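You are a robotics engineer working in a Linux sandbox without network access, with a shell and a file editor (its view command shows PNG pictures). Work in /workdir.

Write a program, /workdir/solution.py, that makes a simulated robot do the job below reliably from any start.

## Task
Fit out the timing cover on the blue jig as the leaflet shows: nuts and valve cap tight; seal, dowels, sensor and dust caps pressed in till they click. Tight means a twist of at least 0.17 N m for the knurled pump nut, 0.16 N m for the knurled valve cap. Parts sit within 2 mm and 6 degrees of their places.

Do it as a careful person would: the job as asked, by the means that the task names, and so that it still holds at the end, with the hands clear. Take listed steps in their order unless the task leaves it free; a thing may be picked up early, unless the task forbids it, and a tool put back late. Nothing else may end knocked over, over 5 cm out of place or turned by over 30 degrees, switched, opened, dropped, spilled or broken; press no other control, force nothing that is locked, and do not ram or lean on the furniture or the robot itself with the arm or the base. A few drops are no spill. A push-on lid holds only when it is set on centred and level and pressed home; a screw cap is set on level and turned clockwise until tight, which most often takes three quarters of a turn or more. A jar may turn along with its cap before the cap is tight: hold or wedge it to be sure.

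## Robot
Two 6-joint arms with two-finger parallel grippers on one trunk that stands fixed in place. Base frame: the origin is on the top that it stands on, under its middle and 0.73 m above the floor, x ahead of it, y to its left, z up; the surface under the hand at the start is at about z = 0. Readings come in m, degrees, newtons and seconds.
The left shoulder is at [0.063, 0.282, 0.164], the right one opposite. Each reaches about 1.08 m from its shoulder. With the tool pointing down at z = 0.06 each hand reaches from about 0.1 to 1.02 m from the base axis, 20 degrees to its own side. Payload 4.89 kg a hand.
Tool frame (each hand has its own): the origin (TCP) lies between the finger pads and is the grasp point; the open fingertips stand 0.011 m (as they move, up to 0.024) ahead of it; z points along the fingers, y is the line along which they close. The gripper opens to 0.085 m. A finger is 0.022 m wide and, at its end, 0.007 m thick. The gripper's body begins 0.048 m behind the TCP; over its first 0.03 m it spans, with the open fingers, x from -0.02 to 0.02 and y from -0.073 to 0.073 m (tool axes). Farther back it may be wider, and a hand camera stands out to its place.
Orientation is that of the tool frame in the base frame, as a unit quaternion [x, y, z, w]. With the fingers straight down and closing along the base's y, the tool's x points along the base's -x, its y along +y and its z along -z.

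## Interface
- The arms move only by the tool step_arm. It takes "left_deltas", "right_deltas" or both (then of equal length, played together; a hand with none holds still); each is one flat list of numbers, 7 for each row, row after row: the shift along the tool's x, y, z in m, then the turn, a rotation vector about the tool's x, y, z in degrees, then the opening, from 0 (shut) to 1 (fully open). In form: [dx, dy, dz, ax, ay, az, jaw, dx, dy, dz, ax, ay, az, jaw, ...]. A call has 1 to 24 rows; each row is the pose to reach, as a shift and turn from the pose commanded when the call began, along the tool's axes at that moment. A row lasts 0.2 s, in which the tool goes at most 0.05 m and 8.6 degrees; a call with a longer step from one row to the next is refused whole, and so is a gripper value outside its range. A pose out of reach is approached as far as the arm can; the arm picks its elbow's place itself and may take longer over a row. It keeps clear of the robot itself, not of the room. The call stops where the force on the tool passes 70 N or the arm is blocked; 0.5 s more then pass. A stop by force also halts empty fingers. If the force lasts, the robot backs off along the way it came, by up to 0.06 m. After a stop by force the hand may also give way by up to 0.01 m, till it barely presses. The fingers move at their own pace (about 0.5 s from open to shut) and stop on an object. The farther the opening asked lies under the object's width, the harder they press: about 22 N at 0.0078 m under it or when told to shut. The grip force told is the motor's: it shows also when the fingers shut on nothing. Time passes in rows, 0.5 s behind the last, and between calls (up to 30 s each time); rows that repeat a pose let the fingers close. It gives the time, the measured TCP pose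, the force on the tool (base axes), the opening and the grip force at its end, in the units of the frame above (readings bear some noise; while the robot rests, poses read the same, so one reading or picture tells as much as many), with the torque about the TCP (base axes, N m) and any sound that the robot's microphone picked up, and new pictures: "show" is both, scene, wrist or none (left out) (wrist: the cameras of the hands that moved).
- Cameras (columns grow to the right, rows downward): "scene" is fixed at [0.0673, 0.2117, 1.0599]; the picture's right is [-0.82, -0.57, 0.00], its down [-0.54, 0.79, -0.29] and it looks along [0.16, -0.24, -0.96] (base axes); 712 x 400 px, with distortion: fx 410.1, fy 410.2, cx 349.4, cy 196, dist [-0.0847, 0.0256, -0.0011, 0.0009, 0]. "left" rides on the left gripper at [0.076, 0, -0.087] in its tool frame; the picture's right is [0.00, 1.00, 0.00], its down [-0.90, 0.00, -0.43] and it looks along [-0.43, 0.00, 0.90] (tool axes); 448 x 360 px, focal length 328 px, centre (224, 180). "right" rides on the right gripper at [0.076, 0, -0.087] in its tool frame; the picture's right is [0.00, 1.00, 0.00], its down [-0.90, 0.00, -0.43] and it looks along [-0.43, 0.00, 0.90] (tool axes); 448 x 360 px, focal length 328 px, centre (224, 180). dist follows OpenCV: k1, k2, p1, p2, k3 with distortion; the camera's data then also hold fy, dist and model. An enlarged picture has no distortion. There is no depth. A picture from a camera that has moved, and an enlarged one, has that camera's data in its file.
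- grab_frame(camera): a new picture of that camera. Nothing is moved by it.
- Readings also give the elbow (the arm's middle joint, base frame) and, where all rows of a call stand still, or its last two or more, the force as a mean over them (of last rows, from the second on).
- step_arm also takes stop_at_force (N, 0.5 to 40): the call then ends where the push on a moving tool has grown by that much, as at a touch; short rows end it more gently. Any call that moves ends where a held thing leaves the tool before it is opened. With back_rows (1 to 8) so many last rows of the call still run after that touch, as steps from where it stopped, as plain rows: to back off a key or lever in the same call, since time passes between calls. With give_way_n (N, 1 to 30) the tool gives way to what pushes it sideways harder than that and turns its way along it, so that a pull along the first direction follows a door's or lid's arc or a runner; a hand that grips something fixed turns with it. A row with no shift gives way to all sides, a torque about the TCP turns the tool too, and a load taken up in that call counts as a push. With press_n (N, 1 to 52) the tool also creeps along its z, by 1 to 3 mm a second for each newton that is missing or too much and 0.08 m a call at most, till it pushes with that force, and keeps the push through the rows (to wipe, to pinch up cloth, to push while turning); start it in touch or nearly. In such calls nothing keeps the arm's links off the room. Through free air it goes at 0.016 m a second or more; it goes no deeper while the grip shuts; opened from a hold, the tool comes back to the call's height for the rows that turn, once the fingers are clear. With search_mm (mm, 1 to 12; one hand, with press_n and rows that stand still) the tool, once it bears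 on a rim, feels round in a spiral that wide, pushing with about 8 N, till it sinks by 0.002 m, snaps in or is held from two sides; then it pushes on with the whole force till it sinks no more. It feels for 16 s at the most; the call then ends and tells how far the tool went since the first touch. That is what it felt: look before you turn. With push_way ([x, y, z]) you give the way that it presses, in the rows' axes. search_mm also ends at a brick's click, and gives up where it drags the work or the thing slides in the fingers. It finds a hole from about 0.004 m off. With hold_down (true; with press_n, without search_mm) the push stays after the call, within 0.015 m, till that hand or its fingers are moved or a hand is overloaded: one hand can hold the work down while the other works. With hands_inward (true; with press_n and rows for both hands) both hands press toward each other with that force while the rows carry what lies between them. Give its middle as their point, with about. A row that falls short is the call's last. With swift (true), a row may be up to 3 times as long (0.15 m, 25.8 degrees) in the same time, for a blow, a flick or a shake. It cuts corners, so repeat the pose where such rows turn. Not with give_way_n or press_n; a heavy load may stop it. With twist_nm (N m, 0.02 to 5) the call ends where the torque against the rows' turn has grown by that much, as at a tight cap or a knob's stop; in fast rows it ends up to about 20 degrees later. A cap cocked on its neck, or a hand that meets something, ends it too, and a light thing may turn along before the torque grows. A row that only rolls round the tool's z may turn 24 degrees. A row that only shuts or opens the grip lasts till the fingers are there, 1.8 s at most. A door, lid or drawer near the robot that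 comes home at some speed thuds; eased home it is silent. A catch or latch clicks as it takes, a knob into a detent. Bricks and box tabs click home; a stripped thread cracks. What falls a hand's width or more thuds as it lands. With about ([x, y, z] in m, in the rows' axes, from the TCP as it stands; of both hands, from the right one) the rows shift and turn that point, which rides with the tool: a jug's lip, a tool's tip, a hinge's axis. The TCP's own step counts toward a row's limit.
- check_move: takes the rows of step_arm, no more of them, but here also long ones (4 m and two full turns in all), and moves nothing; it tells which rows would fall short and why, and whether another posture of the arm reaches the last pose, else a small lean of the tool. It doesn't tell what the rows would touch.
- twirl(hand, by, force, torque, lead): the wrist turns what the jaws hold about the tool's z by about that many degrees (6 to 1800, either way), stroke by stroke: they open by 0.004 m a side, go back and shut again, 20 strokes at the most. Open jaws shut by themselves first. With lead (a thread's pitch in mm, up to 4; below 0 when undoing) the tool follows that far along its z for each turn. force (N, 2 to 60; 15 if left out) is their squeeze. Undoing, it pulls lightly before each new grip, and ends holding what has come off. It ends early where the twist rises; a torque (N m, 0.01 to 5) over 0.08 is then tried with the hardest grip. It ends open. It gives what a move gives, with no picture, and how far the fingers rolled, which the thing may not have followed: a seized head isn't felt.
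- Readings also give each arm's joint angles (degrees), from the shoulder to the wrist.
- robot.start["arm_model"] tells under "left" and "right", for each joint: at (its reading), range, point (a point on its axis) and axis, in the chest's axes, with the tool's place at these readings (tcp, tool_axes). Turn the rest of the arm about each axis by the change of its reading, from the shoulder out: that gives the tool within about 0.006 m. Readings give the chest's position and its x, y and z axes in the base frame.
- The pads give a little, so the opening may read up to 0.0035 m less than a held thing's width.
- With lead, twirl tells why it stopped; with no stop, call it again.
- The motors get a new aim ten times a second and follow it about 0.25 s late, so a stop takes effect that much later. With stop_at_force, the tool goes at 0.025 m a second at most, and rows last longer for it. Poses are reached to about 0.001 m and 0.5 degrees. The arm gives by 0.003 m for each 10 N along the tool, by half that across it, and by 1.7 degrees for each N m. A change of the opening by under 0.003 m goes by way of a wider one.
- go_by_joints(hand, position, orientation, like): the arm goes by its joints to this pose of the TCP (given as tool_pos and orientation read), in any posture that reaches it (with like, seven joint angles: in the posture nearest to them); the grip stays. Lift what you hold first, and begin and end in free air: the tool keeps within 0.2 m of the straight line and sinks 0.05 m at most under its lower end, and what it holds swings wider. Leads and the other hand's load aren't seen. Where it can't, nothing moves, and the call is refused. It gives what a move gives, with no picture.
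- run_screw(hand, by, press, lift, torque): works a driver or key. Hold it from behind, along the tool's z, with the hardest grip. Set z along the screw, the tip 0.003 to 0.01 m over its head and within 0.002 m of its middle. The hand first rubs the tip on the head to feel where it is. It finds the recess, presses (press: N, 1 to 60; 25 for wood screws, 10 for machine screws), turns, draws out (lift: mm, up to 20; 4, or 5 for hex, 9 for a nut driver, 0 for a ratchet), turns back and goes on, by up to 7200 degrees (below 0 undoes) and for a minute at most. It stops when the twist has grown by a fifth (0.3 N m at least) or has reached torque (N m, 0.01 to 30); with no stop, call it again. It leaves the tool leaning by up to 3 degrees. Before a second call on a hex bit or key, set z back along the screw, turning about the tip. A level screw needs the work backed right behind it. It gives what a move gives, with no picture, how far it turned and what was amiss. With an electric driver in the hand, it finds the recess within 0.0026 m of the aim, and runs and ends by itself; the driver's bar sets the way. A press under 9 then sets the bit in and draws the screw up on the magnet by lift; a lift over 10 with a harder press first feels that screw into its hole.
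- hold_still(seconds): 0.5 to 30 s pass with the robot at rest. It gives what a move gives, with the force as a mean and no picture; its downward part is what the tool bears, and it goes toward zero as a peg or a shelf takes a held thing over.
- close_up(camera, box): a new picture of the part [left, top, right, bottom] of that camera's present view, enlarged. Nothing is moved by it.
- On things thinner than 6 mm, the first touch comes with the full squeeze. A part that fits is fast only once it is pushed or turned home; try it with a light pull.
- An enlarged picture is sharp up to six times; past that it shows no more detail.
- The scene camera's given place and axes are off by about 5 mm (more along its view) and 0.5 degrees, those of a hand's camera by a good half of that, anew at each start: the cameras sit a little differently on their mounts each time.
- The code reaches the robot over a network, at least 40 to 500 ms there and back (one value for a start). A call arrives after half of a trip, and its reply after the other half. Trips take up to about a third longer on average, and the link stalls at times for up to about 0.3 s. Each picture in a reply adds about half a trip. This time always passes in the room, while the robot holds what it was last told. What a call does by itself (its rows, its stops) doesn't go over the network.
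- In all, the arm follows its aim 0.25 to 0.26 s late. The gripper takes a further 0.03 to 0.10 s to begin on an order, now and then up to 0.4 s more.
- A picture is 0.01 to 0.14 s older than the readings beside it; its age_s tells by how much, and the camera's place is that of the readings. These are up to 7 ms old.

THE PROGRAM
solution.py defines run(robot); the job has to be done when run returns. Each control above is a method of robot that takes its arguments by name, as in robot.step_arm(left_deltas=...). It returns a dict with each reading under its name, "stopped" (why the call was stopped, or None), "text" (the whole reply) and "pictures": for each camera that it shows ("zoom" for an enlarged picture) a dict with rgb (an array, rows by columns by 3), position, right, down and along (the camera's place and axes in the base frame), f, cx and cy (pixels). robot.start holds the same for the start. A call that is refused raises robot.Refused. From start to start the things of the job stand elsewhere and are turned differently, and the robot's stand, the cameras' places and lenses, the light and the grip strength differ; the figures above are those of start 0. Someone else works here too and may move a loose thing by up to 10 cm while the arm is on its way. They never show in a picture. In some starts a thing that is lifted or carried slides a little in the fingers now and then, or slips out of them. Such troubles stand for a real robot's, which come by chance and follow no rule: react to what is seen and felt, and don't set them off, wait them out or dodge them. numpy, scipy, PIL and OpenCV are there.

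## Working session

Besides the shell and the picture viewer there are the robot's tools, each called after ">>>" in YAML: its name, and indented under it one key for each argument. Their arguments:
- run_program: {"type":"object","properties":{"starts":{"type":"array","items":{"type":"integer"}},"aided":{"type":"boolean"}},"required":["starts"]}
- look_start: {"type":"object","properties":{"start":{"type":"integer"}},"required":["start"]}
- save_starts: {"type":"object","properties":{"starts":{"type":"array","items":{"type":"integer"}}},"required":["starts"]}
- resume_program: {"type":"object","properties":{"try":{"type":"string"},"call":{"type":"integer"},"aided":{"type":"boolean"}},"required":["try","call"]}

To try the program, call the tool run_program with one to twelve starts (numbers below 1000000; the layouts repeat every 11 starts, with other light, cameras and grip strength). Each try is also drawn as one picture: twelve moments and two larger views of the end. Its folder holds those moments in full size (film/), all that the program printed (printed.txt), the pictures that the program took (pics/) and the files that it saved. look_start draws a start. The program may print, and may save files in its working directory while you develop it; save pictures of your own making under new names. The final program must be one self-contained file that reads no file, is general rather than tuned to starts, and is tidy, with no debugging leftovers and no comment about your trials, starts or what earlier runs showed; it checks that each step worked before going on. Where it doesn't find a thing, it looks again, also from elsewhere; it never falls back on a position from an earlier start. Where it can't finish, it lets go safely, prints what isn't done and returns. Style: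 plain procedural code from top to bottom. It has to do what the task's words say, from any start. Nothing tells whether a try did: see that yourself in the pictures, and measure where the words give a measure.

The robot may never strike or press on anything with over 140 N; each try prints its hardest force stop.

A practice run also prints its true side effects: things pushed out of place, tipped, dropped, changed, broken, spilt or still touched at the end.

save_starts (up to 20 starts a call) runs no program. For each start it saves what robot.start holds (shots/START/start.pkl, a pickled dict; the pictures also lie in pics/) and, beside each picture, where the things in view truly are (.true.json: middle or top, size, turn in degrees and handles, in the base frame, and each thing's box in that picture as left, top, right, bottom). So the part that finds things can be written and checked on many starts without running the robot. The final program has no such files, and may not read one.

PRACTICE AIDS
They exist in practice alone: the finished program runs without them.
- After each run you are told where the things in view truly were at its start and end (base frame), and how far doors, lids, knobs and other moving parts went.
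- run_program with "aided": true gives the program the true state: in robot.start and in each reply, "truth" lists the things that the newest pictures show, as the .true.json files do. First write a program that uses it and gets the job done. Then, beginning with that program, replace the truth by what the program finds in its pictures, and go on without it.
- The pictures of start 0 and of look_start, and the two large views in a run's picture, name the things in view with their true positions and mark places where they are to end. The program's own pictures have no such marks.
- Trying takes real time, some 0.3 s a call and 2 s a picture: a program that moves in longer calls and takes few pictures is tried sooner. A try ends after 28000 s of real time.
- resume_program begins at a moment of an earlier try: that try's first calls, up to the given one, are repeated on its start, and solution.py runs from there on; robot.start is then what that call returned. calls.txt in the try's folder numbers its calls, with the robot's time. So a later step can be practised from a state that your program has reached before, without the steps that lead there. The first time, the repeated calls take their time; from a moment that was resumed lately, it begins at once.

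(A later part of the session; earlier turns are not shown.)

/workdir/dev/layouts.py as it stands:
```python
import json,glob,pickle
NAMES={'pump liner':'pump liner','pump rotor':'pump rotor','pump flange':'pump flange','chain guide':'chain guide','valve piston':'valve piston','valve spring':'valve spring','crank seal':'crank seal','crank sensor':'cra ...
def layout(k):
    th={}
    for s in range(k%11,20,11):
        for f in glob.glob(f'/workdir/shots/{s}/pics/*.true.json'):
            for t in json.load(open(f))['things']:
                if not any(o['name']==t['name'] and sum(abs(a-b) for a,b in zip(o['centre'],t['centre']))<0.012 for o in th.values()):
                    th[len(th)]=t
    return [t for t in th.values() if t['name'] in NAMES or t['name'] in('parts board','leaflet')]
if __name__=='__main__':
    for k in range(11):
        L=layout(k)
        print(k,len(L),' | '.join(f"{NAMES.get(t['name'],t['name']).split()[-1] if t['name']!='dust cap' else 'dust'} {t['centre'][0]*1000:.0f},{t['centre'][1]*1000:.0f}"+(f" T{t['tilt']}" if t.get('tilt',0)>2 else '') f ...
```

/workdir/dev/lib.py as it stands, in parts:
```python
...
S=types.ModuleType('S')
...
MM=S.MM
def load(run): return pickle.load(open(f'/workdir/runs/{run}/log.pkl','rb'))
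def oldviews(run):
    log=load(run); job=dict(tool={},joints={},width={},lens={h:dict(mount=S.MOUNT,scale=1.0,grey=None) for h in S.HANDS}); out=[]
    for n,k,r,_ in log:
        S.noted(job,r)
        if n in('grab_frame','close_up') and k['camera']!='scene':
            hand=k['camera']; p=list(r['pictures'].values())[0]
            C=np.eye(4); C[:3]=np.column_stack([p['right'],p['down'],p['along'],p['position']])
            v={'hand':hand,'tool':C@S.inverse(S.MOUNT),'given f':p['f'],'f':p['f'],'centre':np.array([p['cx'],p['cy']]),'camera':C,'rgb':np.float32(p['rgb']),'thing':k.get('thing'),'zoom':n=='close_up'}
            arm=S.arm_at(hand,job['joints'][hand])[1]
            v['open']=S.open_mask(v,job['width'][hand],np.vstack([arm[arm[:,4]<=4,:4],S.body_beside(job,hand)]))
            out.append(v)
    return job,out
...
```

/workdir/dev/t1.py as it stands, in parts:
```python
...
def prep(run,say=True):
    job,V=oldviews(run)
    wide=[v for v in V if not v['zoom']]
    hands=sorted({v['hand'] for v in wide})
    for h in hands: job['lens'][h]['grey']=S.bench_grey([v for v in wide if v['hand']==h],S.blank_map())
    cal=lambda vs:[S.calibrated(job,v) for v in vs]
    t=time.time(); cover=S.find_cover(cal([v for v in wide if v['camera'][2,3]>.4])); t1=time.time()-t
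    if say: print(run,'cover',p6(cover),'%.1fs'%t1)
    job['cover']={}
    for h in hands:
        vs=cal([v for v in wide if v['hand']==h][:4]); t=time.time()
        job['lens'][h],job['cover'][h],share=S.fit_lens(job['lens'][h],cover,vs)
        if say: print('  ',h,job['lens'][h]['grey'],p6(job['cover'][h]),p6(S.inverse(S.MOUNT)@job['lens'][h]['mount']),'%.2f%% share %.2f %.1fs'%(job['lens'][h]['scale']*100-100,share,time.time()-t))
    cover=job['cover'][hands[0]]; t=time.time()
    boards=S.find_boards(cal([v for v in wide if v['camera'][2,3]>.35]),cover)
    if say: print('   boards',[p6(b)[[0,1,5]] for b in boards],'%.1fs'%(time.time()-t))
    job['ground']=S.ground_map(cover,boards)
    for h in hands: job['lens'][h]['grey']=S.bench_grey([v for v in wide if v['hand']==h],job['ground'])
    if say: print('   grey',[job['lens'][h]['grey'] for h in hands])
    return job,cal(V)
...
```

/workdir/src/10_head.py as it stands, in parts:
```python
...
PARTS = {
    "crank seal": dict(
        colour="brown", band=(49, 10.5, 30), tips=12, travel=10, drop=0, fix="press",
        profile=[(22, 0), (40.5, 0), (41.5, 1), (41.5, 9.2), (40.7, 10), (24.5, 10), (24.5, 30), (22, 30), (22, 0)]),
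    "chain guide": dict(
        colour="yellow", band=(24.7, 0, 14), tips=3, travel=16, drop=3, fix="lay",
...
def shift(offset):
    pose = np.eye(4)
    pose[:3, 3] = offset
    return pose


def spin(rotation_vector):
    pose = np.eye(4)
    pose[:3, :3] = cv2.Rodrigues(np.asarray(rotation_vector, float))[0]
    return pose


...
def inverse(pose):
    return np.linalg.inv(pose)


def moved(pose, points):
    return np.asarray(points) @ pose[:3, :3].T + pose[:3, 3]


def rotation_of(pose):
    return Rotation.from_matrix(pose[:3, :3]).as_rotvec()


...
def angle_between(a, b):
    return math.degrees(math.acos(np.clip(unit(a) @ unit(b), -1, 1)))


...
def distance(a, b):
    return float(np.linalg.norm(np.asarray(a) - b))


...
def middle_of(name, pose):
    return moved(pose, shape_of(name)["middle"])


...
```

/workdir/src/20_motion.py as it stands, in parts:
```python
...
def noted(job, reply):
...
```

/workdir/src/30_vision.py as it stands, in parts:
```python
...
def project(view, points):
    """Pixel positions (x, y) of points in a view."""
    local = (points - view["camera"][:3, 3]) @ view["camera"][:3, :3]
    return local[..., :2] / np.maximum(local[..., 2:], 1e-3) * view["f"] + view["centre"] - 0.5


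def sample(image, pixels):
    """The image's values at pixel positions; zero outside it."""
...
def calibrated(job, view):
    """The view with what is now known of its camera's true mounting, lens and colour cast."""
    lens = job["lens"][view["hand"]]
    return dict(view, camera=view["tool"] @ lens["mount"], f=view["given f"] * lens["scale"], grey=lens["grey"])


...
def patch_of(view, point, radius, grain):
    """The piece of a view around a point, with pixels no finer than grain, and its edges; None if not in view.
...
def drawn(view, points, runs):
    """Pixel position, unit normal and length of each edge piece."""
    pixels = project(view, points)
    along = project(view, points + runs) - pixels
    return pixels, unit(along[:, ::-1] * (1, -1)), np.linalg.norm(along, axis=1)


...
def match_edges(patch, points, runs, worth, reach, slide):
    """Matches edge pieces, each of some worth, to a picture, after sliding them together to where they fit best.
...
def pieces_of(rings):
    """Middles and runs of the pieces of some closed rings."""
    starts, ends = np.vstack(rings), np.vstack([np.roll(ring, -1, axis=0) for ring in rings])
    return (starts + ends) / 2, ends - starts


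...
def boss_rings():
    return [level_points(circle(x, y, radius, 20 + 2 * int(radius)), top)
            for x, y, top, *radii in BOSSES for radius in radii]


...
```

```bash
cd /workdir && for s in 22 23 25 26; do echo "=== $s"; cut -c1-1500 runs/007_start$s/trace.txt | grep -v "^ \|Traceback\|^$" | head -30; done
```

```text
=== 22
[5 5s] find_jig -> [345.2, -88.7, 0.0, 0.0] (from 1, cpu 2.6)
[46 44s]    check: right hand would fall short: row 14, 15, 16, 17, 18, 19 (row 14: joint 6 at its end (1 is at the shoulder); short by 0.004 m and 116.0 degrees; another posture of the arm
[47 44s]    check: right hand would fall short: row 15, 16, 17, 18, 19, 20 (row 15: joint 6 at its end (1 is at the shoulder); short by 0.005 m and 115.0 degrees; another posture of the arm
[48 44s]    check: right hand would fall short: row 15, 16, 17, 18, 19, 20 (row 15: joint 6 at its end (1 is at the shoulder); short by 0.004 m and 110.0 degrees; another posture of the arm
[49 44s]    check: right hand would fall short: row 15, 16, 17, 18, 19, 20 (row 15: joint 6 at its end (1 is at the shoulder); short by 0.004 m and 110.0 degrees; another posture of the arm
[50 44s]    check: right hand would fall short: row 14, 15, 16, 17, 18, 19, 20 (row 14: joint 6 at its end (1 is at the shoulder); short by 0.004 m and 116.0 degrees; another posture of the
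[51 44s]    check: right hand would fall short: row 15, 16, 17, 18, 19, 20, 21 (row 15: joint 6 at its end (1 is at the shoulder); short by 0.005 m and 114.0 degrees; another posture of the
[52 44s]    check: right hand would fall short: row 15, 16, 17, 18, 19, 20, 21 (row 15: joint 6 at its end (1 is at the shoulder); short by 0.004 m and 109.0 degrees; another posture of the
[53 44s]    check: right hand would fall short: row 15, 16, 17, 18, 19, 20, 21 (row 15: joint 6 at its end (1 is at the shoulder); short by 0.005 m and 114.0 degrees; another posture of the
[54 44s]    check: right hand would fall short: row 19, 20, 21, 22, 23, 24 (row 19: joint 6 at its end (1 is at the shoulder); short by 0.004 m and 114.0 degrees; another posture of the arm
[55 44s]    check: right hand would fall short: row 16, 17, 18, 19 (row 16: joint 6 at its end (1 is at the shoulder); short by 0.005 m and 103.0 degrees; another posture of the arm reaches
[56 44s]    check: right hand would fall short: row 15, 16, 17, 18, 19 (row 15: joint 6 at its end (1 is at the shoulder); short by 0.004 m and 111.0 degrees; another posture of the arm rea
[57 44s]    check: right hand would fall short: row 15, 16, 17, 18, 19 (row 15: joint 6 at its end (1 is at the shoulder); short by 0.004 m and 111.0 degrees; another posture of the arm rea
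[70 62s] fit_lens -> [{}, [347.7, -92.7, -0.1, 0.1] ..3] (from 71, cpu 5.7)
[101 98s]    check: left hand would fall short: row 14, 15, 16, 17, 18, 19, 20 (row 14: joint 6 at its end (1 is at the shoulder); short by 0.01 m and 115.0 degrees; another posture of the a
[102 98s]    check: left hand would fall short: row 14, 15, 16, 17, 18, 19, 20 (row 14: joint 6 at its end (1 is at the shoulder); short by 0.01 m and 113.0 degrees; another posture of the a
[103 98s]    check: left hand would fall short: row 13, 14, 15, 16, 17, 18, 19, 20 (row 13: joint 6 at its end (1 is at the shoulder); short by 0.011 m and 121.0 degrees; another posture of 
[104 98s]    check: left hand would fall short: row 13, 14, 15, 16, 17, 18, 19, 20 (row 13: joint 6 at its end (1 is at the shoulder); short by 0.011 m and 121.0 degrees; another posture of 
[105 98s]    check: left hand would fall short: row 14, 15, 16, 17, 18, 19 (row 14: joint 6 at its end (1 is at the shoulder); short by 0.01 m and 117.0 degrees; another posture of the arm r
[106 98s]    check: left hand would fall short: row 14, 15, 16, 17, 18, 19 (row 14: joint 6 at its end (1 is at the shoulder); short by 0.011 m and 116.0 degrees; another posture of the arm 
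[107 98s]    check: left hand would fall short: row 13, 14, 15, 16, 17, 18, 19 (row 13: joint 6 at its end (1 is at the shoulder); short by 0.011 m and 123.0 degrees; another posture of the 
[108 98s]    check: left hand would fall short: row 13, 14, 15, 16, 17, 18, 19 (row 13: joint 6 at its end (1 is at the shoulder); short by 0.011 m and 123.0 degrees; another posture of the 
[109 98s]    check: left hand would fall short: row 13, 14, 15, 16, 17, 18, 19, 20 (row 13: joint 6 at its end (1 is at the shoulder); short by 0.009 m and 113.0 degrees; another posture of 
[110 98s]    check: left hand would fall short: row 14, 15, 16, 17, 18, 19, 20, 21 (row 14: joint 6 at its end (1 is at the shoulder); short by 0.01 m and 111.0 degrees; another posture of t
[111 98s]    check: left hand would fall short: row 13, 14, 15, 16, 17, 18, 19, 20, 21 (row 13: joint 6 at its end (1 is at the shoulder); short by 0.01 m and 119.0 degrees; another posture 
[112 98s]    check: left hand would fall short: row 13, 14, 15, 16, 17, 18, 19, 20, 21 (row 13: joint 6 at its end (1 is at the shoulder); short by 0.01 m and 119.0 degrees; another posture 
[113 98s]    check: left hand would fall short: row 18, 19 (row 18: joint 6 at its end (1 is at the shoulder); short by 0.013 m and 132.0 degrees; another posture of the arm reaches the last
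[114 98s]    check: left hand would fall short: row 17, 18, 19 (row 17: joint 6 at its end (1 is at the shoulder); short by 0.014 m and 139.0 degrees; another posture of the arm reaches the 
[115 98s]    check: left hand would fall short: row 17, 18, 19 (row 17: joint 6 at its end (1 is at the shoulder); short by 0.011 m and 133.0 degrees; another posture of the arm reaches the 
[116 98s]    check: left hand would fall short: row 17, 18, 19 (row 17: joint 6 at its end (1 is at the shoulder); short by 0.013 m and 134.0 degrees; another posture of the arm reaches the 
=== 23
[13 20s] find_jig -> [351.5, 507.0, 0.0, 0.0] (from 1, cpu 5.9)
[55 82s]    check: left hand would fall short: row 19 (row 19: joint 6 at its end (1 is at the shoulder); short by 0.006 m and 55.0 degrees; another posture of the arm reaches the last pose
[56 82s]    check: left hand would fall short: row 19 (row 19: joint 6 at its end (1 is at the shoulder); short by 0.006 m and 55.0 degrees; another posture of the arm reaches the last pose
[57 82s]    check: left hand would fall short: row 20 (row 20: joint 6 at its end (1 is at the shoulder); short by 0.006 m and 55.0 degrees; another posture of the arm reaches the last pose
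[58 82s]    check: left hand would fall short: row 19, 20 (row 19: joint 6 at its end (1 is at the shoulder); short by 0.012 m and 54.0 degrees; another posture of the arm reaches the last 
[59 82s]    check: left hand would fall short: row 24 (row 24: joint 6 at its end (1 is at the shoulder); short by 0.004 m and 65.0 degrees; another posture of the arm reaches the last pose
[60 82s]    check: left hand would fall short: row 19 (row 19: joint 6 at its end (1 is at the shoulder); short by 0.007 m and 64.0 degrees; another posture of the arm reaches the last pose
[61 82s]    check: left hand would fall short: row 19 (row 19: joint 6 at its end (1 is at the shoulder); short by 0.007 m and 64.0 degrees; another posture of the arm reaches the last pose
[62 82s]    check: left hand would fall short: row 24 (row 24: joint 6 at its end (1 is at the shoulder); short by 0.004 m and 65.0 degrees; another posture of the arm reaches the last pose
[93 128s]    check: left hand would fall short: row 18, 19, 20, 21, 22 (row 18: joint 6 at its end (1 is at the shoulder); short by 0.004 m and 104.0 degrees; another posture of the arm reac
[94 128s]    check: left hand would fall short: row 18, 19, 20, 21, 22 (row 18: joint 6 at its end (1 is at the shoulder); short by 0.004 m and 104.0 degrees; another posture of the arm reac
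[95 128s]    check: left hand would fall short: row 18, 19, 20, 21, 22 (row 18: joint 6 at its end (1 is at the shoulder); short by 0.004 m and 105.0 degrees; another posture of the arm reac
[96 128s]    check: left hand would fall short: row 19, 20, 21, 22, 23 (row 19: joint 6 at its end (1 is at the shoulder); short by 0.004 m and 103.0 degrees; another posture of the arm reac
[97 128s]    check: left hand would fall short: row 18, 19, 20, 21, 22, 23 (row 18: joint 6 at its end (1 is at the shoulder); short by 0.003 m and 103.0 degrees; another posture of the arm 
[98 128s]    check: left hand would fall short: row 17, 18, 19, 20, 21, 22, 23 (row 17: joint 6 at its end (1 is at the shoulder); short by 0.005 m and 116.0 degrees; another posture of the 
[99 128s]    check: left hand would fall short: row 18, 19, 20, 21, 22, 23 (row 18: joint 6 at its end (1 is at the shoulder); short by 0.003 m and 104.0 degrees; another posture of the arm 
[100 128s]    check: left hand would fall short: row 17, 18, 19, 20, 21, 22, 23 (row 17: joint 6 at its end (1 is at the shoulder); short by 0.005 m and 116.0 degrees; another posture of the 
[101 128s]    check: left hand would fall short: row 18, 19, 20, 21 (row 18: joint 6 at its end (1 is at the shoulder); short by 0.005 m and 105.0 degrees; another posture of the arm reaches 
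[102 128s]    check: left hand would fall short: row 18, 19, 20, 21 (row 18: joint 6 at its end (1 is at the shoulder); short by 0.004 m and 105.0 degrees; another posture of the arm reaches 
[103 128s]    check: left hand would fall short: row 18, 19, 20, 21 (row 18: joint 6 at its end (1 is at the shoulder); short by 0.004 m and 105.0 degrees; another posture of the arm reaches 
[104 128s]    check: left hand would fall short: row 19, 20, 21, 22 (row 19: joint 6 at its end (1 is at the shoulder); short by 0.005 m and 105.0 degrees; another posture of the arm reaches 
[105 128s]    check: left hand would fall short: row 20, 21 (row 20: the arm would meet the robot's body; short by 0.008 m and 205.0 degrees; no clear posture reaches the last pose from here;
[106 128s]    check: left hand would fall short: row 21, 22 (row 21: the arm would meet the robot's body; short by 0.01 m and 202.0 degrees; no clear posture reaches the last pose from here; 
[107 128s]    check: left hand would fall short: row 21, 22 (row 21: the arm would meet the robot's body; short by 0.009 m and 206.0 degrees; no clear posture reaches the last pose from here;
[108 128s]    check: left hand would fall short: row 21, 22 (row 21: the arm would meet the robot's body; short by 0.01 m and 203.0 degrees; no clear posture reaches the last pose from here; 
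[109 128s]    check: left hand would fall short: row 18, 19, 20, 21 (row 18: joint 6 at its end (1 is at the shoulder); short by 0.003 m and 76.0 degrees; another posture of the arm reaches t
[110 128s]    check: left hand would fall short: row 18, 19, 20, 21 (row 18: joint 6 at its end (1 is at the shoulder); short by 0.004 m and 76.0 degrees; another posture of the arm reaches t
[111 128s]    check: left hand would fall short: row 18, 19, 20, 21 (row 18: joint 6 at its end (1 is at the shoulder); short by 0.003 m and 76.0 degrees; another posture of the arm reaches t
[112 128s]    check: left hand would fall short: row 19, 20, 21, 22 (row 19: joint 6 at its end (1 is at the shoulder); short by 0.004 m and 75.0 degrees; another posture of the arm reaches t
[124 160s] fit_lens -> [{}, [348.9, 507.1, 0.0, 0.1] ..3] (from 125, cpu 9.0)
=== 25
[5 6s] find_jig -> [349.1, -91.3, 0.0, 0.0] (from 1, cpu 2.8)
[52 50s]    check: right hand would fall short: row 19, 20, 21 (row 19: joint 6 at its end (1 is at the shoulder); short by 0.001 m and 73.0 degrees; another posture of the arm reaches the 
[53 50s]    check: right hand would fall short: row 20, 21, 22 (row 20: joint 6 at its end (1 is at the shoulder); short by 0.002 m and 73.0 degrees; another posture of the arm reaches the 
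[54 50s]    check: right hand would fall short: row 20, 21, 22 (row 20: joint 6 at its end (1 is at the shoulder); short by 0.001 m and 66.0 degrees; another posture of the arm reaches the 
[55 50s]    check: right hand would fall short: row 20, 21, 22 (row 20: joint 6 at its end (1 is at the shoulder); short by 0.001 m and 66.0 degrees; another posture of the arm reaches the 
[56 50s]    check: right hand would fall short: row 20, 21, 22, 23 (row 20: joint 6 at its end (1 is at the shoulder); short by 0.001 m and 69.0 degrees; another posture of the arm reaches 
[57 50s]    check: right hand would fall short: row 20, 21, 22, 23 (row 20: joint 6 at its end (1 is at the shoulder); short by 0.002 m and 68.0 degrees; another posture of the arm reaches 
[58 50s]    check: right hand would fall short: row 19, 20, 21, 22, 23 (row 19: joint 6 at its end (1 is at the shoulder); short by 0.0 m and 72.0 degrees; another posture of the arm reache
[59 50s]    check: right hand would fall short: row 19, 20, 21, 22, 23 (row 19: joint 6 at its end (1 is at the shoulder); short by 0.0 m and 72.0 degrees; another posture of the arm reache
[60 50s]    check: right hand would fall short: row 20 (row 20: joint 6 at its end (1 is at the shoulder); short by 0.002 m and 74.0 degrees; another posture of the arm reaches the last pos
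[61 50s]    check: right hand would fall short: row 20 (row 20: joint 6 at its end (1 is at the shoulder); short by 0.002 m and 74.0 degrees; another posture of the arm reaches the last pos
[62 50s]    check: right hand would fall short: row 20, 21 (row 20: joint 6 at its end (1 is at the shoulder); short by 0.004 m and 74.0 degrees; another posture of the arm reaches the last
[63 50s]    check: right hand would fall short: row 20, 21 (row 20: joint 6 at its end (1 is at the shoulder); short by 0.004 m and 74.0 degrees; another posture of the arm reaches the last
[75 66s] fit_lens -> [{}, [349.7, -93.4, -0.1, 0.1] ..3] (from 76, cpu 6.4)
[106 100s]    check: left hand would fall short: row 14, 15, 16, 17, 18, 19, 20 (row 14: joint 6 at its end (1 is at the shoulder); short by 0.009 m and 119.0 degrees; another posture of the 
[107 100s]    check: left hand would fall short: row 14, 15, 16, 17, 18, 19, 20 (row 14: joint 6 at its end (1 is at the shoulder); short by 0.009 m and 118.0 degrees; another posture of the 
[108 100s]    check: left hand would fall short: row 13, 14, 15, 16, 17, 18, 19, 20 (row 13: joint 6 at its end (1 is at the shoulder); short by 0.008 m and 127.0 degrees; another posture of 
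[109 100s]    check: left hand would fall short: row 13, 14, 15, 16, 17, 18, 19, 20 (row 13: joint 6 at its end (1 is at the shoulder); short by 0.008 m and 126.0 degrees; another posture of 
[110 100s]    check: left hand would fall short: row 14, 15, 16, 17, 18, 19 (row 14: joint 6 at its end (1 is at the shoulder); short by 0.009 m and 121.0 degrees; another posture of the arm 
[111 100s]    check: left hand would fall short: row 14, 15, 16, 17, 18, 19 (row 14: joint 6 at its end (1 is at the shoulder); short by 0.009 m and 118.0 degrees; another posture of the arm 
[112 100s]    check: left hand would fall short: row 13, 14, 15, 16, 17, 18, 19 (row 13: joint 6 at its end (1 is at the shoulder); short by 0.008 m and 127.0 degrees; another posture of the 
[113 100s]    check: left hand would fall short: row 13, 14, 15, 16, 17, 18, 19 (row 13: joint 6 at its end (1 is at the shoulder); short by 0.009 m and 127.0 degrees; another posture of the 
[114 100s]    check: left hand would fall short: row 14, 15, 16, 17, 18, 19, 20, 21 (row 14: joint 6 at its end (1 is at the shoulder); short by 0.007 m and 118.0 degrees; another posture of 
[115 100s]    check: left hand would fall short: row 14, 15, 16, 17, 18, 19, 20, 21 (row 14: joint 6 at its end (1 is at the shoulder); short by 0.008 m and 116.0 degrees; another posture of 
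[116 100s]    check: left hand would fall short: row 13, 14, 15, 16, 17, 18, 19, 20, 21 (row 13: joint 6 at its end (1 is at the shoulder); short by 0.007 m and 126.0 degrees; another posture
[117 100s]    check: left hand would fall short: row 13, 14, 15, 16, 17, 18, 19, 20, 21 (row 13: joint 6 at its end (1 is at the shoulder); short by 0.007 m and 126.0 degrees; another posture
[118 100s]    check: left hand would fall short: row 17, 18, 19 (row 17: joint 6 at its end (1 is at the shoulder); short by 0.01 m and 141.0 degrees; another posture of the arm reaches the l
[119 100s]    check: left hand would fall short: row 17, 18, 19 (row 17: joint 6 at its end (1 is at the shoulder); short by 0.011 m and 139.0 degrees; another posture of the arm reaches the 
[120 100s]    check: left hand would fall short: row 17, 18, 19 (row 17: joint 6 at its end (1 is at the shoulder); short by 0.009 m and 134.0 degrees; another posture of the arm reaches the 
[121 100s]    check: left hand would fall short: row 17, 18, 19 (row 17: joint 6 at its end (1 is at the shoulder); short by 0.01 m and 135.0 degrees; another posture of the arm reaches the l
=== 26
[5 6s] find_jig -> [347.0, -92.7, 0.0, 0.0] (from 1, cpu 2.5)
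[67 70s] fit_lens -> [{}, [349.0, -92.3, -0.0, 0.0] ..3] (from 68, cpu 6.5)
[119 130s] fit_lens -> [{}, [349.1, -93.4, -0.3, 0.0] ..3] (from 120, cpu 5.3)
[119 130s] find_boards [<view>, <view> ..36] [349.0, -92.3, -0.0, 0.0] -> [[338.1, 199.7, 0.0, 0.0], [338.0, -419.4, 0.0, 0.0]] (from 120, cpu 5.1)
[119 130s] spot_parts -> [<chain guide 0.92 [333.9, 152.8, 21.7] T0.0>, <crank seal 0.91 [429.7, 321.7, 16.9] T0.0>, <pump nut 0.87 [166.1, -368.3, 13.3] T0.0>, <pump nut 0.85 [163.9, -490.0, 12.6] T0.0>, <dowel 0.96 [319.4, 372.0, 13.4] T0.0>, <dowel 0.90 [296.0, 321.4, 13.6] T0.0>, <pump flange 0.76 [245.1, -284.5, 21.9] T0.0>, <pump rotor 0.78 [496.0, -537.4, 22.5] T0.0>, <pump liner 0.86 [347.3, -411.8, 25.1] T0.0>, <valve piston 0.75 [527.9, -435.3, 20.7] T0.0>, <crank sensor 0.91 [76.8, 43.9, 22.0] T0.0>, <valve cap 0.86 [337.8, -565.9, 15.3] T0.0>, <dust cap 0.71 [70.9, -36.1, 12.1] T0.0>, <valve spring 0.66 [232.1, -143.5, 31.0] T0.0>, <dust cap 0.69 [473.6, 103.5, 10.2] T69.3>] (from 120, cpu 48.2)
TypeError: can't multiply sequence by non-int of type 'numpy.bool'
```

View /workdir/start0/pics/000_scene.png

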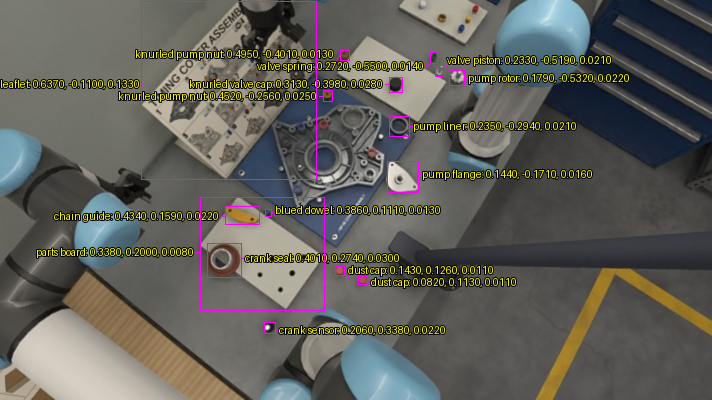

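```bash
cd /workdir/dev && cat > a1.py <<'E'
from lib import *
np.set_printoptions(precision=1,suppress=True,linewidth=200)
log=load('007_start22')
n,k,r,_=log[46]
rows=np.array(k['right_deltas']).reshape(-1,7)
print(rows[10:16,3:6]); print(r['text'][:600])
import collections,re
for s in range(22,33):
    log=load(f'007_start{s}'); c=collections.Counter()
    for n,k,r,_ in log:
        if n=='check_move':
            rows=np.array(list(k.values())[0]).reshape(-1,7)
            flip=(np.linalg.norm(np.diff(rows[:,3:6],axis=0),axis=1)>200).any()
            m=re.search(r'row \d+: ([^;(]*)',r['text'])
            c[(bool(flip),m.group(1) if 'fall short' in r['text'] else 'ok')]+=1
    print(s,dict(c))
E
python a1.py; cat t2.py
```

```text
[[  14.5   -5.9 -140.4]
 [  17.5   -4.8 -153.3]
 [  20.7   -3.  -166.2]
 [ -24.     0.6  177.8]
 [ -24.    -2.2  164.6]
 [ -23.6   -5.1  151.4]]
right hand would fall short: row 14, 15, 16, 17, 18, 19 (row 14: joint 6 at its end (1 is at the shoulder); short by 0.004 m and 116.0 degrees; another posture of the arm reaches the last pose)
22 {(False, 'ok'): 40, (True, 'joint 6 at its end '): 44}
23 {(False, 'ok'): 34, (True, 'joint 6 at its end '): 24, (True, "the arm would meet the robot's body"): 4}
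24 {(False, 'ok'): 40, (True, 'joint 6 at its end '): 16}
25 {(False, 'ok'): 36, (True, 'joint 6 at its end '): 36}
26 {(False, 'ok'): 41}
27 {(False, 'ok'): 41, (True, 'joint 6 at its end '): 4}
28 {(False, 'ok'): 40, (True, 'joint 6 at its end '): 48}
29 {(False, 'ok'): 38, (True, 'joint 6 at its end '): 28}
30 {(False, 'ok'): 40, (True, 'joint 6 at its end '): 56, (False, "the arm would meet the robot's body"): 4}
31 {(False, 'ok'): 40, (True, 'joint 6 at its end '): 24}
32 {(False, 'ok'): 35, (True, 'joint 6 at its end '): 40}
from t1 import *
def truth_of(run):
    th={}
    for n,k,r,_ in load(run):
        for t in r.get('truth') or []:
            if t['name'] in NAMES: th[(t['name'],tuple(np.round(np.array(t['centre'])/.02)))]=t
    return list(th.values())
def tilt(p): return S.angle_between(p[:3,2],S.Z)
def report(found,truth):
    used=set()
    for f in found:
        m=S.middle_of(f['name'],f['pose'])
        k=min(range(len(truth)),key=lambda k:S.distance(truth[k]['centre'],m)); t=truth[k]; d=S.distance(t['centre'],m)*1000
        ok=NAMES[t['name']]==f['name'] and d<20
        if ok: used.add(k)
        print('   ','ok ' if ok else 'BAD',f"{f['name']:13s} {f['score']:.2f}",np.round(m*1000),f"T{tilt(f['pose']):.0f} | {t['name']} d{d:.0f} T{t['tilt']}")
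    for k,t in enumerate(truth):
        if k not in used: print('    MISS',t['name'],t['centre'],t['tilt'])
if __name__=='__main__':
  for run in sys.argv[1:]:
    job,V=prep(run,False)
    views=[v for v in V if not v['zoom'] and v['camera'][2,3]>.35]
    cover=job['cover']['left']
    P=S.map_points(job['ground'][::20,::20],.02).reshape(-1,3); L=S.moved(S.inverse(cover),P)
    wanted=P[(P[:,0]>0)&(P[:,0]<.6)&(abs(L[:,1])<.5)&(P[:,2]<.016)]
    t=time.time(); spots=S.busy_spots(views,job['ground'],wanted); print(run,len(spots),'%.1fs'%(time.time()-t))
    truth=truth_of(run)
    print([(t['name'][-6:],int(np.linalg.norm(spots[:,:2]-t['centre'][:2],axis=1).argmin()),int(1000*np.linalg.norm(spots[:,:2]-t['centre'][:2],axis=1).min())) for t in truth])
    t=time.time(); found=S.spot_parts(list(S.PARTS),views,job['ground'],wanted); print('%.1fs'%(time.time()-t))
    report(found,truth)
```

```bash
cd /workdir/dev && cat >> lib.py <<'E'
def events(run): return pickle.load(open(f'/workdir/runs/{run}/events.pkl','rb'))
def truth_of(log,upto=None):
    th=[]
    for n,k,r,_ in log[:upto]:
        for t in r.get('truth') or []:
            if t['name'] in NAMES:
                th=[o for o in th if not(o['name']==t['name'] and S.distance(o['centre'],t['centre'])<.015)]+[t]
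    return th
def tilt(p): return S.angle_between(p[:3,2],S.Z)
def report(found,truth,quiet=True):
    used=set(); good=[]
    for f in found:
        m=S.middle_of(f['name'],f['pose'])
        k=min(range(len(truth)),key=lambda k:S.distance(truth[k]['centre'],m)); t=truth[k]; d=S.distance(t['centre'],m)*1000
        ok=NAMES[t['name']]==f['name'] and d<20
        if ok: used.add(k); good.append(f['score'])
        dt=abs(tilt(f['pose'])-t['tilt'])
        if not ok or not quiet or (dt>12 and not(S.PARTS[f['name']].get('reversible') and dt>168)): print('   ','ok ' if ok else 'BAD',f"{f['name']:13s} {f['score']:.2f}",np.round(m*1000),f"T{tilt(f['pose']):.0f} | {t['name']} d{d:.0f} T{t['tilt']}")
    for k,t in enumerate(truth):
        if k not in used: print('    MISS',t['name'],t['centre'],t['tilt'])
    print('    ok',len(good),'scores',np.round(sorted(good)[:5],2))
E
cat > a2.py <<'E'
from lib import *
for s in range(22,33):
    run=f'007_start{s}'; log=load(run); ev=events(run)
    txt=open(f'/workdir/runs/{run}/trace.txt').read().split('\n')
    print(s,'layout',s%11,[l.split()[1]+l.split()[2]+l[l.rfind('cpu'):] for l in txt if 'cpu' in l],[round(float(e[5][2]),2) for e in ev if e[0]=='fit_lens'], sum(n in('grab_frame','close_up') for n,*_ in log))
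    e=[e for e in ev if e[0]=='spot_parts'][0]
    report(e[5],truth_of(log))
E
python a2.py
```

```text
22 layout 0 ['5s]find_jigcpu 2.6)', '62s]fit_lenscpu 5.7)', '117s]fit_lenscpu 3.9)', '142s]fit_lenscpu 5.8)', '142s]find_boardscpu 5.0)', '142s]spot_partscpu 37.7)'] [0.71, 0.5, 0.5] 37
    ok 15 scores [0.65 0.67 0.69 0.77 0.77]
23 layout 1 ['20s]find_jigcpu 5.9)', '160s]fit_lenscpu 9.0)', '160s]find_boardscpu 4.7)', '160s]spot_partscpu 39.6)'] [0.58] 32
    ok 15 scores [0.65 0.65 0.66 0.67 0.72]
24 layout 2 ['5s]find_jigcpu 2.8)', '67s]fit_lenscpu 5.9)', '127s]fit_lenscpu 5.6)', '127s]find_boardscpu 4.7)', '127s]spot_partscpu 40.4)'] [0.62, 0.6] 38
    ok 15 scores [0.65 0.67 0.67 0.75 0.77]
25 layout 3 ['6s]find_jigcpu 2.8)', '66s]fit_lenscpu 6.4)', '118s]fit_lenscpu 3.9)', '118s]find_boardscpu 4.4)', '118s]spot_partscpu 44.4)'] [0.67, 0.6] 34
    ok 15 scores [0.54 0.64 0.68 0.79 0.8 ]
26 layout 4 ['6s]find_jigcpu 2.5)', '70s]fit_lenscpu 6.5)', '130s]fit_lenscpu 5.3)', '130s]find_boardscpu 5.1)', '130s]spot_partscpu 48.2)'] [0.72, 0.63] 39
    ok  valve cap     0.86 [ 338. -566.   15.] T0 | knurled valve cap d2 T180
    ok 15 scores [0.66 0.69 0.71 0.75 0.76]
27 layout 5 ['5s]find_jigcpu 2.4)', '58s]fit_lenscpu 6.2)', '112s]fit_lenscpu 5.4)', '112s]find_boardscpu 4.8)', '112s]spot_partscpu 217.2)'] [0.64, 0.65] 39
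    ok 15 scores [0.53 0.66 0.71 0.72 0.78]
28 layout 6 ['17s]find_jigcpu 3.5)', '129s]fit_lenscpu 5.4)', '210s]fit_lenscpu 5.4)', '210s]find_boardscpu 4.6)', '210s]spot_partscpu 33.6)'] [0.66, 0.63] 36
    ok 15 scores [0.65 0.67 0.68 0.7  0.73]
29 layout 7 ['6s]find_jigcpu 2.3)', '67s]fit_lenscpu 5.6)', '136s]fit_lenscpu 4.5)', '136s]find_boardscpu 4.5)', '136s]spot_partscpu 32.3)'] [0.67, 0.66] 36
    ok 15 scores [0.65 0.65 0.69 0.69 0.7 ]
30 layout 8 ['13s]find_jigcpu 3.0)', '78s]fit_lenscpu 5.7)', '136s]fit_lenscpu 4.9)', '136s]find_boardscpu 4.1)', '136s]spot_partscpu 29.9)'] [0.68, 0.65] 36
    ok 15 scores [0.7  0.73 0.74 0.75 0.77]
31 layout 9 ['16s]find_jigcpu 4.1)', '106s]fit_lenscpu 7.2)', '187s]fit_lenscpu 3.8)', '187s]find_boardscpu 5.5)', '187s]spot_partscpu 122.5)'] [0.59, 0.6] 36
    BAD pump liner    0.60 [443. 450.  34.] T5 | crank seal d4 T0
    BAD valve piston  0.50 [216.  75.  36.] T165 | valve piston d26 T0
    MISS valve piston [0.227, 0.052, 0.038] 0
    ok 14 scores [0.64 0.72 0.74 0.76 0.78]
32 layout 10 ['5s]find_jigcpu 2.9)', '70s]fit_lenscpu 5.6)', '128s]fit_lenscpu 4.3)', '128s]find_boardscpu 4.2)', '128s]spot_partscpu 32.5)'] [0.62, 0.61] 33
    ok  valve cap     0.67 [ 171. -177.   17.] T18 | knurled valve cap d4 T31
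    ok 15 scores [0.56 0.61 0.62 0.67 0.74]
```

```bash
cd /workdir/dev && cat > a3.py <<'E'
from lib import *
np.set_printoptions(precision=2,suppress=True,linewidth=200)
log=load('007_start22'); job=dict(tool={},joints={},width={})
prev=None
for i,(n,k,r,_) in enumerate(log):
    if n=='step_arm':
        hand='left' if 'left_deltas' in k else 'right'
        row=np.array(k[hand+'_deltas']).reshape(-1,7)[-1]
        goal=job['tool'][hand]@S.shift(row[:3])@S.spin(np.radians(row[3:6]))
        S.noted(job,r); after=job['tool'][hand]; t0=r['t']; nrows=len(k[hand+'_deltas'])//7
    elif n in('grab_frame','close_up'):
        p=list(r['pictures'].values())[0]
        C=np.eye(4); C[:3]=np.column_stack([p['right'],p['down'],p['along'],p['position']])
        T=S.shift(C[:3,3])@S.spin(S.rotation_of(C))@S.inverse(S.MOUNT)
        d=lambda a,b:np.r_[(a-b)[:3,3]*1000,np.degrees(np.linalg.norm(S.rotation_of(a@S.inverse(b))))]
        if i>60: print(i,hand,nrows,d(after,goal),d(T,goal),p.get('age_s'),r.get('t',0)-t0)
        job['tool'][hand]=T
    else: S.noted(job,r)
print(log[68][2].keys(), log[68][2]['text'][:600])
E
python a3.py
```

```text
61 right 4 [ 0.44 -0.69 -0.45  0.25] [-0.49 -0.32 -0.09  0.28] 0.083 -54.6
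64 right 8 [1.11 0.67 0.56 0.24] [0.15 0.7  0.55 0.16] 0.084 -57.3
67 right 5 [-1.34 -1.65 -1.75  0.15] [-2.36 -1.96 -1.52  0.21] 0.087 -59.3
70 right 10 [3.09 1.39 0.86 0.42] [2.03 1.51 1.02 0.41] 0.096 -62.3
76 left 9 [ 2.1  -1.03  0.1   0.2 ] [ 2.92 -1.38 -0.51  0.2 ] 0.099 -77.8
79 left 6 [-0.76 -0.76 -1.8   0.33] [-0.24 -1.18 -2.17  0.32] 0.078 -80.0
82 left 5 [ 0.78 -1.12  3.6   0.3 ] [ 1.18 -0.99  3.14  0.27] 0.094 -82.0
85 left 7 [-1.3   2.2   2.1   0.31] [-1.03  1.89  1.38  0.25] 0.072 -84.5
88 left 12 [ 2.16  1.34 -3.8   0.39] [ 2.41  1.29 -4.34  0.32] 0.093 -88.0
91 left 6 [-2.9  -0.3   2.3   0.31] [-2.48 -0.51  2.09  0.24] 0.092 -90.2
94 left 9 [-0.2   0.77 -2.4   0.29] [-0.11  0.49 -2.7   0.36] 0.088 -93.0
97 left 6 [-1.4   1.1  -1.7   0.26] [-1.09  0.75 -1.75  0.2 ] 0.07 -95.3
100 left 7 [ 3.8  -3.5   2.4   0.53] [ 3.84 -4.18  2.04  0.5 ] 0.075 -97.8
120 left 5 [0.34 0.15 2.15 0.25] [ 0.55 -0.21  1.84  0.3 ] 0.086 -109.8
123 left 7 [-0.98  0.65  1.16  0.26] [-0.81  0.29  0.66  0.21] 0.097 -112.3
126 left 6 [-0.44  1.65  0.05  0.31] [ 0.04  1.25 -0.4   0.36] 0.069 -114.4
129 left 8 [ 0.31 -0.33  1.56  0.32] [ 0.83 -0.63  1.09  0.29] 0.087 -117.1
149 left 5 [-0.48 -0.18  0.37  0.23] [-0.19 -0.57 -0.04  0.34] 0.091 -134.8
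152 left 7 [-0.48 -0.49  0.19  0.38] [-0.29 -0.86 -0.18  0.29] 0.086 -137.2
155 left 6 [-0.39  1.37  0.56  0.2 ] [ 0.04  1.23 -0.04  0.2 ] 0.071 -139.4
158 left 8 [ 0.1   0.81 -0.23  0.51] [ 0.43  0.64 -0.2   0.39] 0.075 -142.1
163 right 17 [-2.27  0.37  1.19  0.12] [-3.04  0.38  1.39  0.15] 0.083 -180.8
166 right 9 [ 1.59 -0.97  0.19  0.39] [ 0.74 -0.92  0.53  0.43] 0.096 -183.8
dict_keys(['stopped', 'text', 'every row is in reach', 'truth', 'pictures']) every row is in reach
```

```bash
cd /workdir/dev && cat > a4.py <<'E'
from lib import *
np.set_printoptions(precision=2,suppress=True,linewidth=200)
run=sys.argv[1]
job,V=oldviews(run); ev=[e for e in events(run) if e[0]=='fit_lens']
ims=[]
for e,hand in zip([ev[0],ev[-1]],('right','left')):
    lens,cover,share=e[5]; print(hand,share,(S.inverse(S.MOUNT)@lens['mount'])[:3,3]*1000,np.degrees(S.rotation_of(S.inverse(S.MOUNT)@lens['mount'])),lens['scale'],cover[:3,3]*1000,np.degrees(S.rotation_of(cover)))
    job['lens'][hand]=lens
    pts,runs=S.pieces_of(S.boss_rings()); P=S.moved(cover,pts)
    for v in V:
        if v['hand']!=hand or v['zoom']: continue
        v=S.calibrated(job,v)
        p=S.patch_of(v,S.moved(cover,S.Z*.04),.4,.3*MM)
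        if p is None: continue
        shown=S.sample(p['open'],S.project(p,P))>.99
        if shown.sum()<100: continue
        m,w,sl,_,hits=S.match_edges(p,P,runs@cover[:3,:3].T,shown,1.5,0)
        px,nr,_=S.drawn(p,P,runs@cover[:3,:3].T)
        off=np.linalg.solve((nr.T*w)@nr+np.eye(2),(nr.T*w)@m)
        print('  ',shown.sum(),'d%.2f'%S.distance(v['camera'][:3,3],cover[:3,3]),'share %.2f'%(hits*(abs(m)<2))[shown].mean(),'rms %.2f'%np.sqrt(w@m**2/w.sum()),off)
        if hand=='left':
            im=cv2.resize(np.uint8(v['rgb']),None,fx=2,fy=2,interpolation=cv2.INTER_CUBIC)
            for q in (S.project(v,P)+.5)*2-.5:
                if 0<=q[0]<895 and 0<=q[1]<719: im[int(q[1]+.5),int(q[0]+.5)]=(0,255,0)
            ims.append(im)
cv2.imwrite('/workdir/pics/a4.png',np.hstack(ims[-2:])[:,:,::-1])
E
python a4.py 007_start22
```

```text
right 0.7104544839803488 [-1.69  0.17 -4.92] [ 0.1  -0.25 -0.05] 0.9972705216985062 [347.73 -92.72  -0.08] [-0.    0.06 -0.  ]
   1750 d0.51 share 0.70 rms 0.49 [0.43 0.12]
   1180 d0.37 share 0.79 rms 0.43 [-0.    0.21]
   182 d0.47 share 0.80 rms 0.36 [0.11 0.1 ]
   1298 d0.40 share 0.73 rms 0.41 [0.05 0.03]
   376 d0.32 share 0.81 rms 0.38 [-0.01 -0.1 ]
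   1289 d0.36 share 0.79 rms 0.38 [-0.01 -0.02]
   372 d0.45 share 0.73 rms 0.48 [ 0.24 -0.16]
   1598 d0.32 share 0.68 rms 0.48 [ 0.01 -0.1 ]
   1036 d0.37 share 0.76 rms 0.44 [-0.22  0.01]
   1030 d0.28 share 0.68 rms 0.47 [-0.08  0.19]
   935 d0.26 share 0.65 rms 0.50 [-0.04 -0.24]
   1013 d0.25 share 0.52 rms 0.53 [-0.3  -0.09]
   994 d0.23 share 0.70 rms 0.50 [0.28 0.04]
left 0.4974150351674036 [-1.01 -2.46 -2.05] [-0.28  0.19 -0.08] 0.9979949322544385 [348.62 -92.93  -1.16] [-0.05  0.05  0.28]
   364 d0.37 share 0.68 rms 0.56 [-0.13 -0.05]
   1035 d0.23 share 0.45 rms 0.65 [ 0.2  -0.08]
   792 d0.24 share 0.52 rms 0.69 [-0.18  0.02]
   772 d0.23 share 0.44 rms 0.68 [-0.04 -0.27]
   994 d0.28 share 0.55 rms 0.56 [0.02 0.16]
   1023 d0.22 share 0.45 rms 0.68 [ 0.2 -0.1]
   750 d0.24 share 0.50 rms 0.70 [-0.2   0.14]
   793 d0.23 share 0.45 rms 0.71 [-0.01 -0.34]
   1003 d0.28 share 0.55 rms 0.56 [-0.01  0.2 ]
```

View /workdir/pics/a4.png

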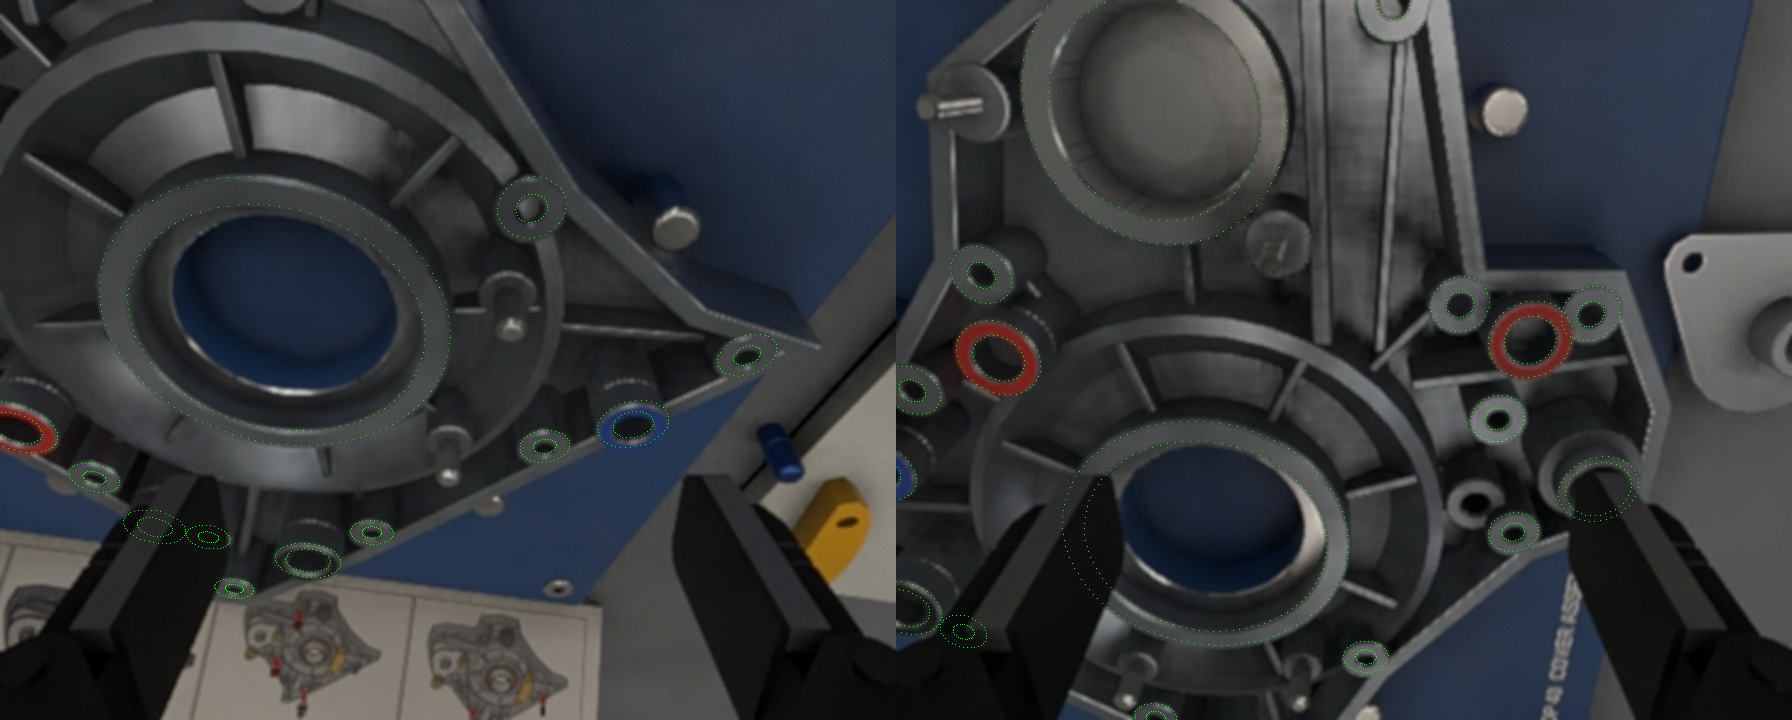

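```bash
cd /workdir/dev && cat > a5.py <<'E'
from lib import *
np.set_printoptions(precision=2,suppress=True,linewidth=200)
for s in range(22,33):
    log=load(f'007_start{s}'); st=log[0][2]; job=dict(tool={},joints={},width={}); S.noted(job,st); out=[]
    for h in S.HANDS:
        p=st['pictures'][h]; C=np.eye(4); C[:3]=np.column_stack([p['right'],p['down'],p['along'],p['position']])
        out.append(({k:v for k,v in p.items() if k not in('rgb','right','down','along','position','age_s')},(S.inverse(job['tool'][h])@C)[:3,3]*1000))
    print(s,out)
E
python a5.py | cut -c1-400; cat > a6.py <<'E'
from lib import *
import matplotlib; 
E
python -c "import matplotlib" 
```

```text
22 [({'f': 327.7, 'cx': 224.0, 'cy': 180.0}, array([ 77.2,  -0.2, -87. ])), ({'f': 327.7, 'cx': 224.0, 'cy': 180.0}, array([ 76.1,  -0.3, -85.9]))]
23 [({'f': 327.7, 'cx': 224.0, 'cy': 180.0}, array([ 76.1,  -0.5, -86.8])), ({'f': 327.7, 'cx': 224.0, 'cy': 180.0}, array([ 76.3,   0.7, -86.3]))]
24 [({'f': 327.7, 'cx': 224.0, 'cy': 180.0}, array([ 77. ,  -0.6, -86.8])), ({'f': 327.7, 'cx': 224.0, 'cy': 180.0}, array([ 75.7,  -0.1, -86.2]))]
25 [({'f': 327.7, 'cx': 224.0, 'cy': 180.0}, array([ 75.8,  -0.8, -86.5])), ({'f': 327.7, 'cx': 224.0, 'cy': 180.0}, array([ 76.2,   0.6, -86.1]))]
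26 [({'f': 327.7, 'cx': 224.0, 'cy': 180.0}, array([ 76.5,   0.8, -86.8])), ({'f': 327.7, 'cx': 224.0, 'cy': 180.0}, array([ 76.6,  -0.5, -86.4]))]
27 [({'f': 327.7, 'cx': 224.0, 'cy': 180.0}, array([ 76.1,   1. , -86.5])), ({'f': 327.7, 'cx': 224.0, 'cy': 180.0}, array([ 76.6,  -0.5, -86.2]))]
28 [({'f': 327.7, 'cx': 224.0, 'cy': 180.0}, array([ 76.5,   0.6, -87. ])), ({'f': 327.7, 'cx': 224.0, 'cy': 180.0}, array([ 76.4,  -0.5, -86.5]))]
29 [({'f': 327.7, 'cx': 224.0, 'cy': 180.0}, array([ 76.5 ,   0.37, -86.8 ])), ({'f': 327.7, 'cx': 224.0, 'cy': 180.0}, array([ 76.7,  -0.6, -86.5]))]
30 [({'f': 327.7, 'cx': 224.0, 'cy': 180.0}, array([ 76.2,  -0.6, -87. ])), ({'f': 327.7, 'cx': 224.0, 'cy': 180.0}, array([ 76.1,   0.2, -86.5]))]
31 [({'f': 327.7, 'cx': 224.0, 'cy': 180.0}, array([ 77. ,   0.4, -86.7])), ({'f': 327.7, 'cx': 224.0, 'cy': 180.0}, array([ 76. ,  -0.3, -86.4]))]
32 [({'f': 327.7, 'cx': 224.0, 'cy': 180.0}, array([ 76.53,  -0.83, -86.86])), ({'f': 327.7, 'cx': 224.0, 'cy': 180.0}, array([ 76.2,   0.2, -86.7]))]Traceback (most recent call last):
  File "<string>", line 1, in <module>
    import matplotlib
ModuleNotFoundError: No module named 'matplotlib'
```

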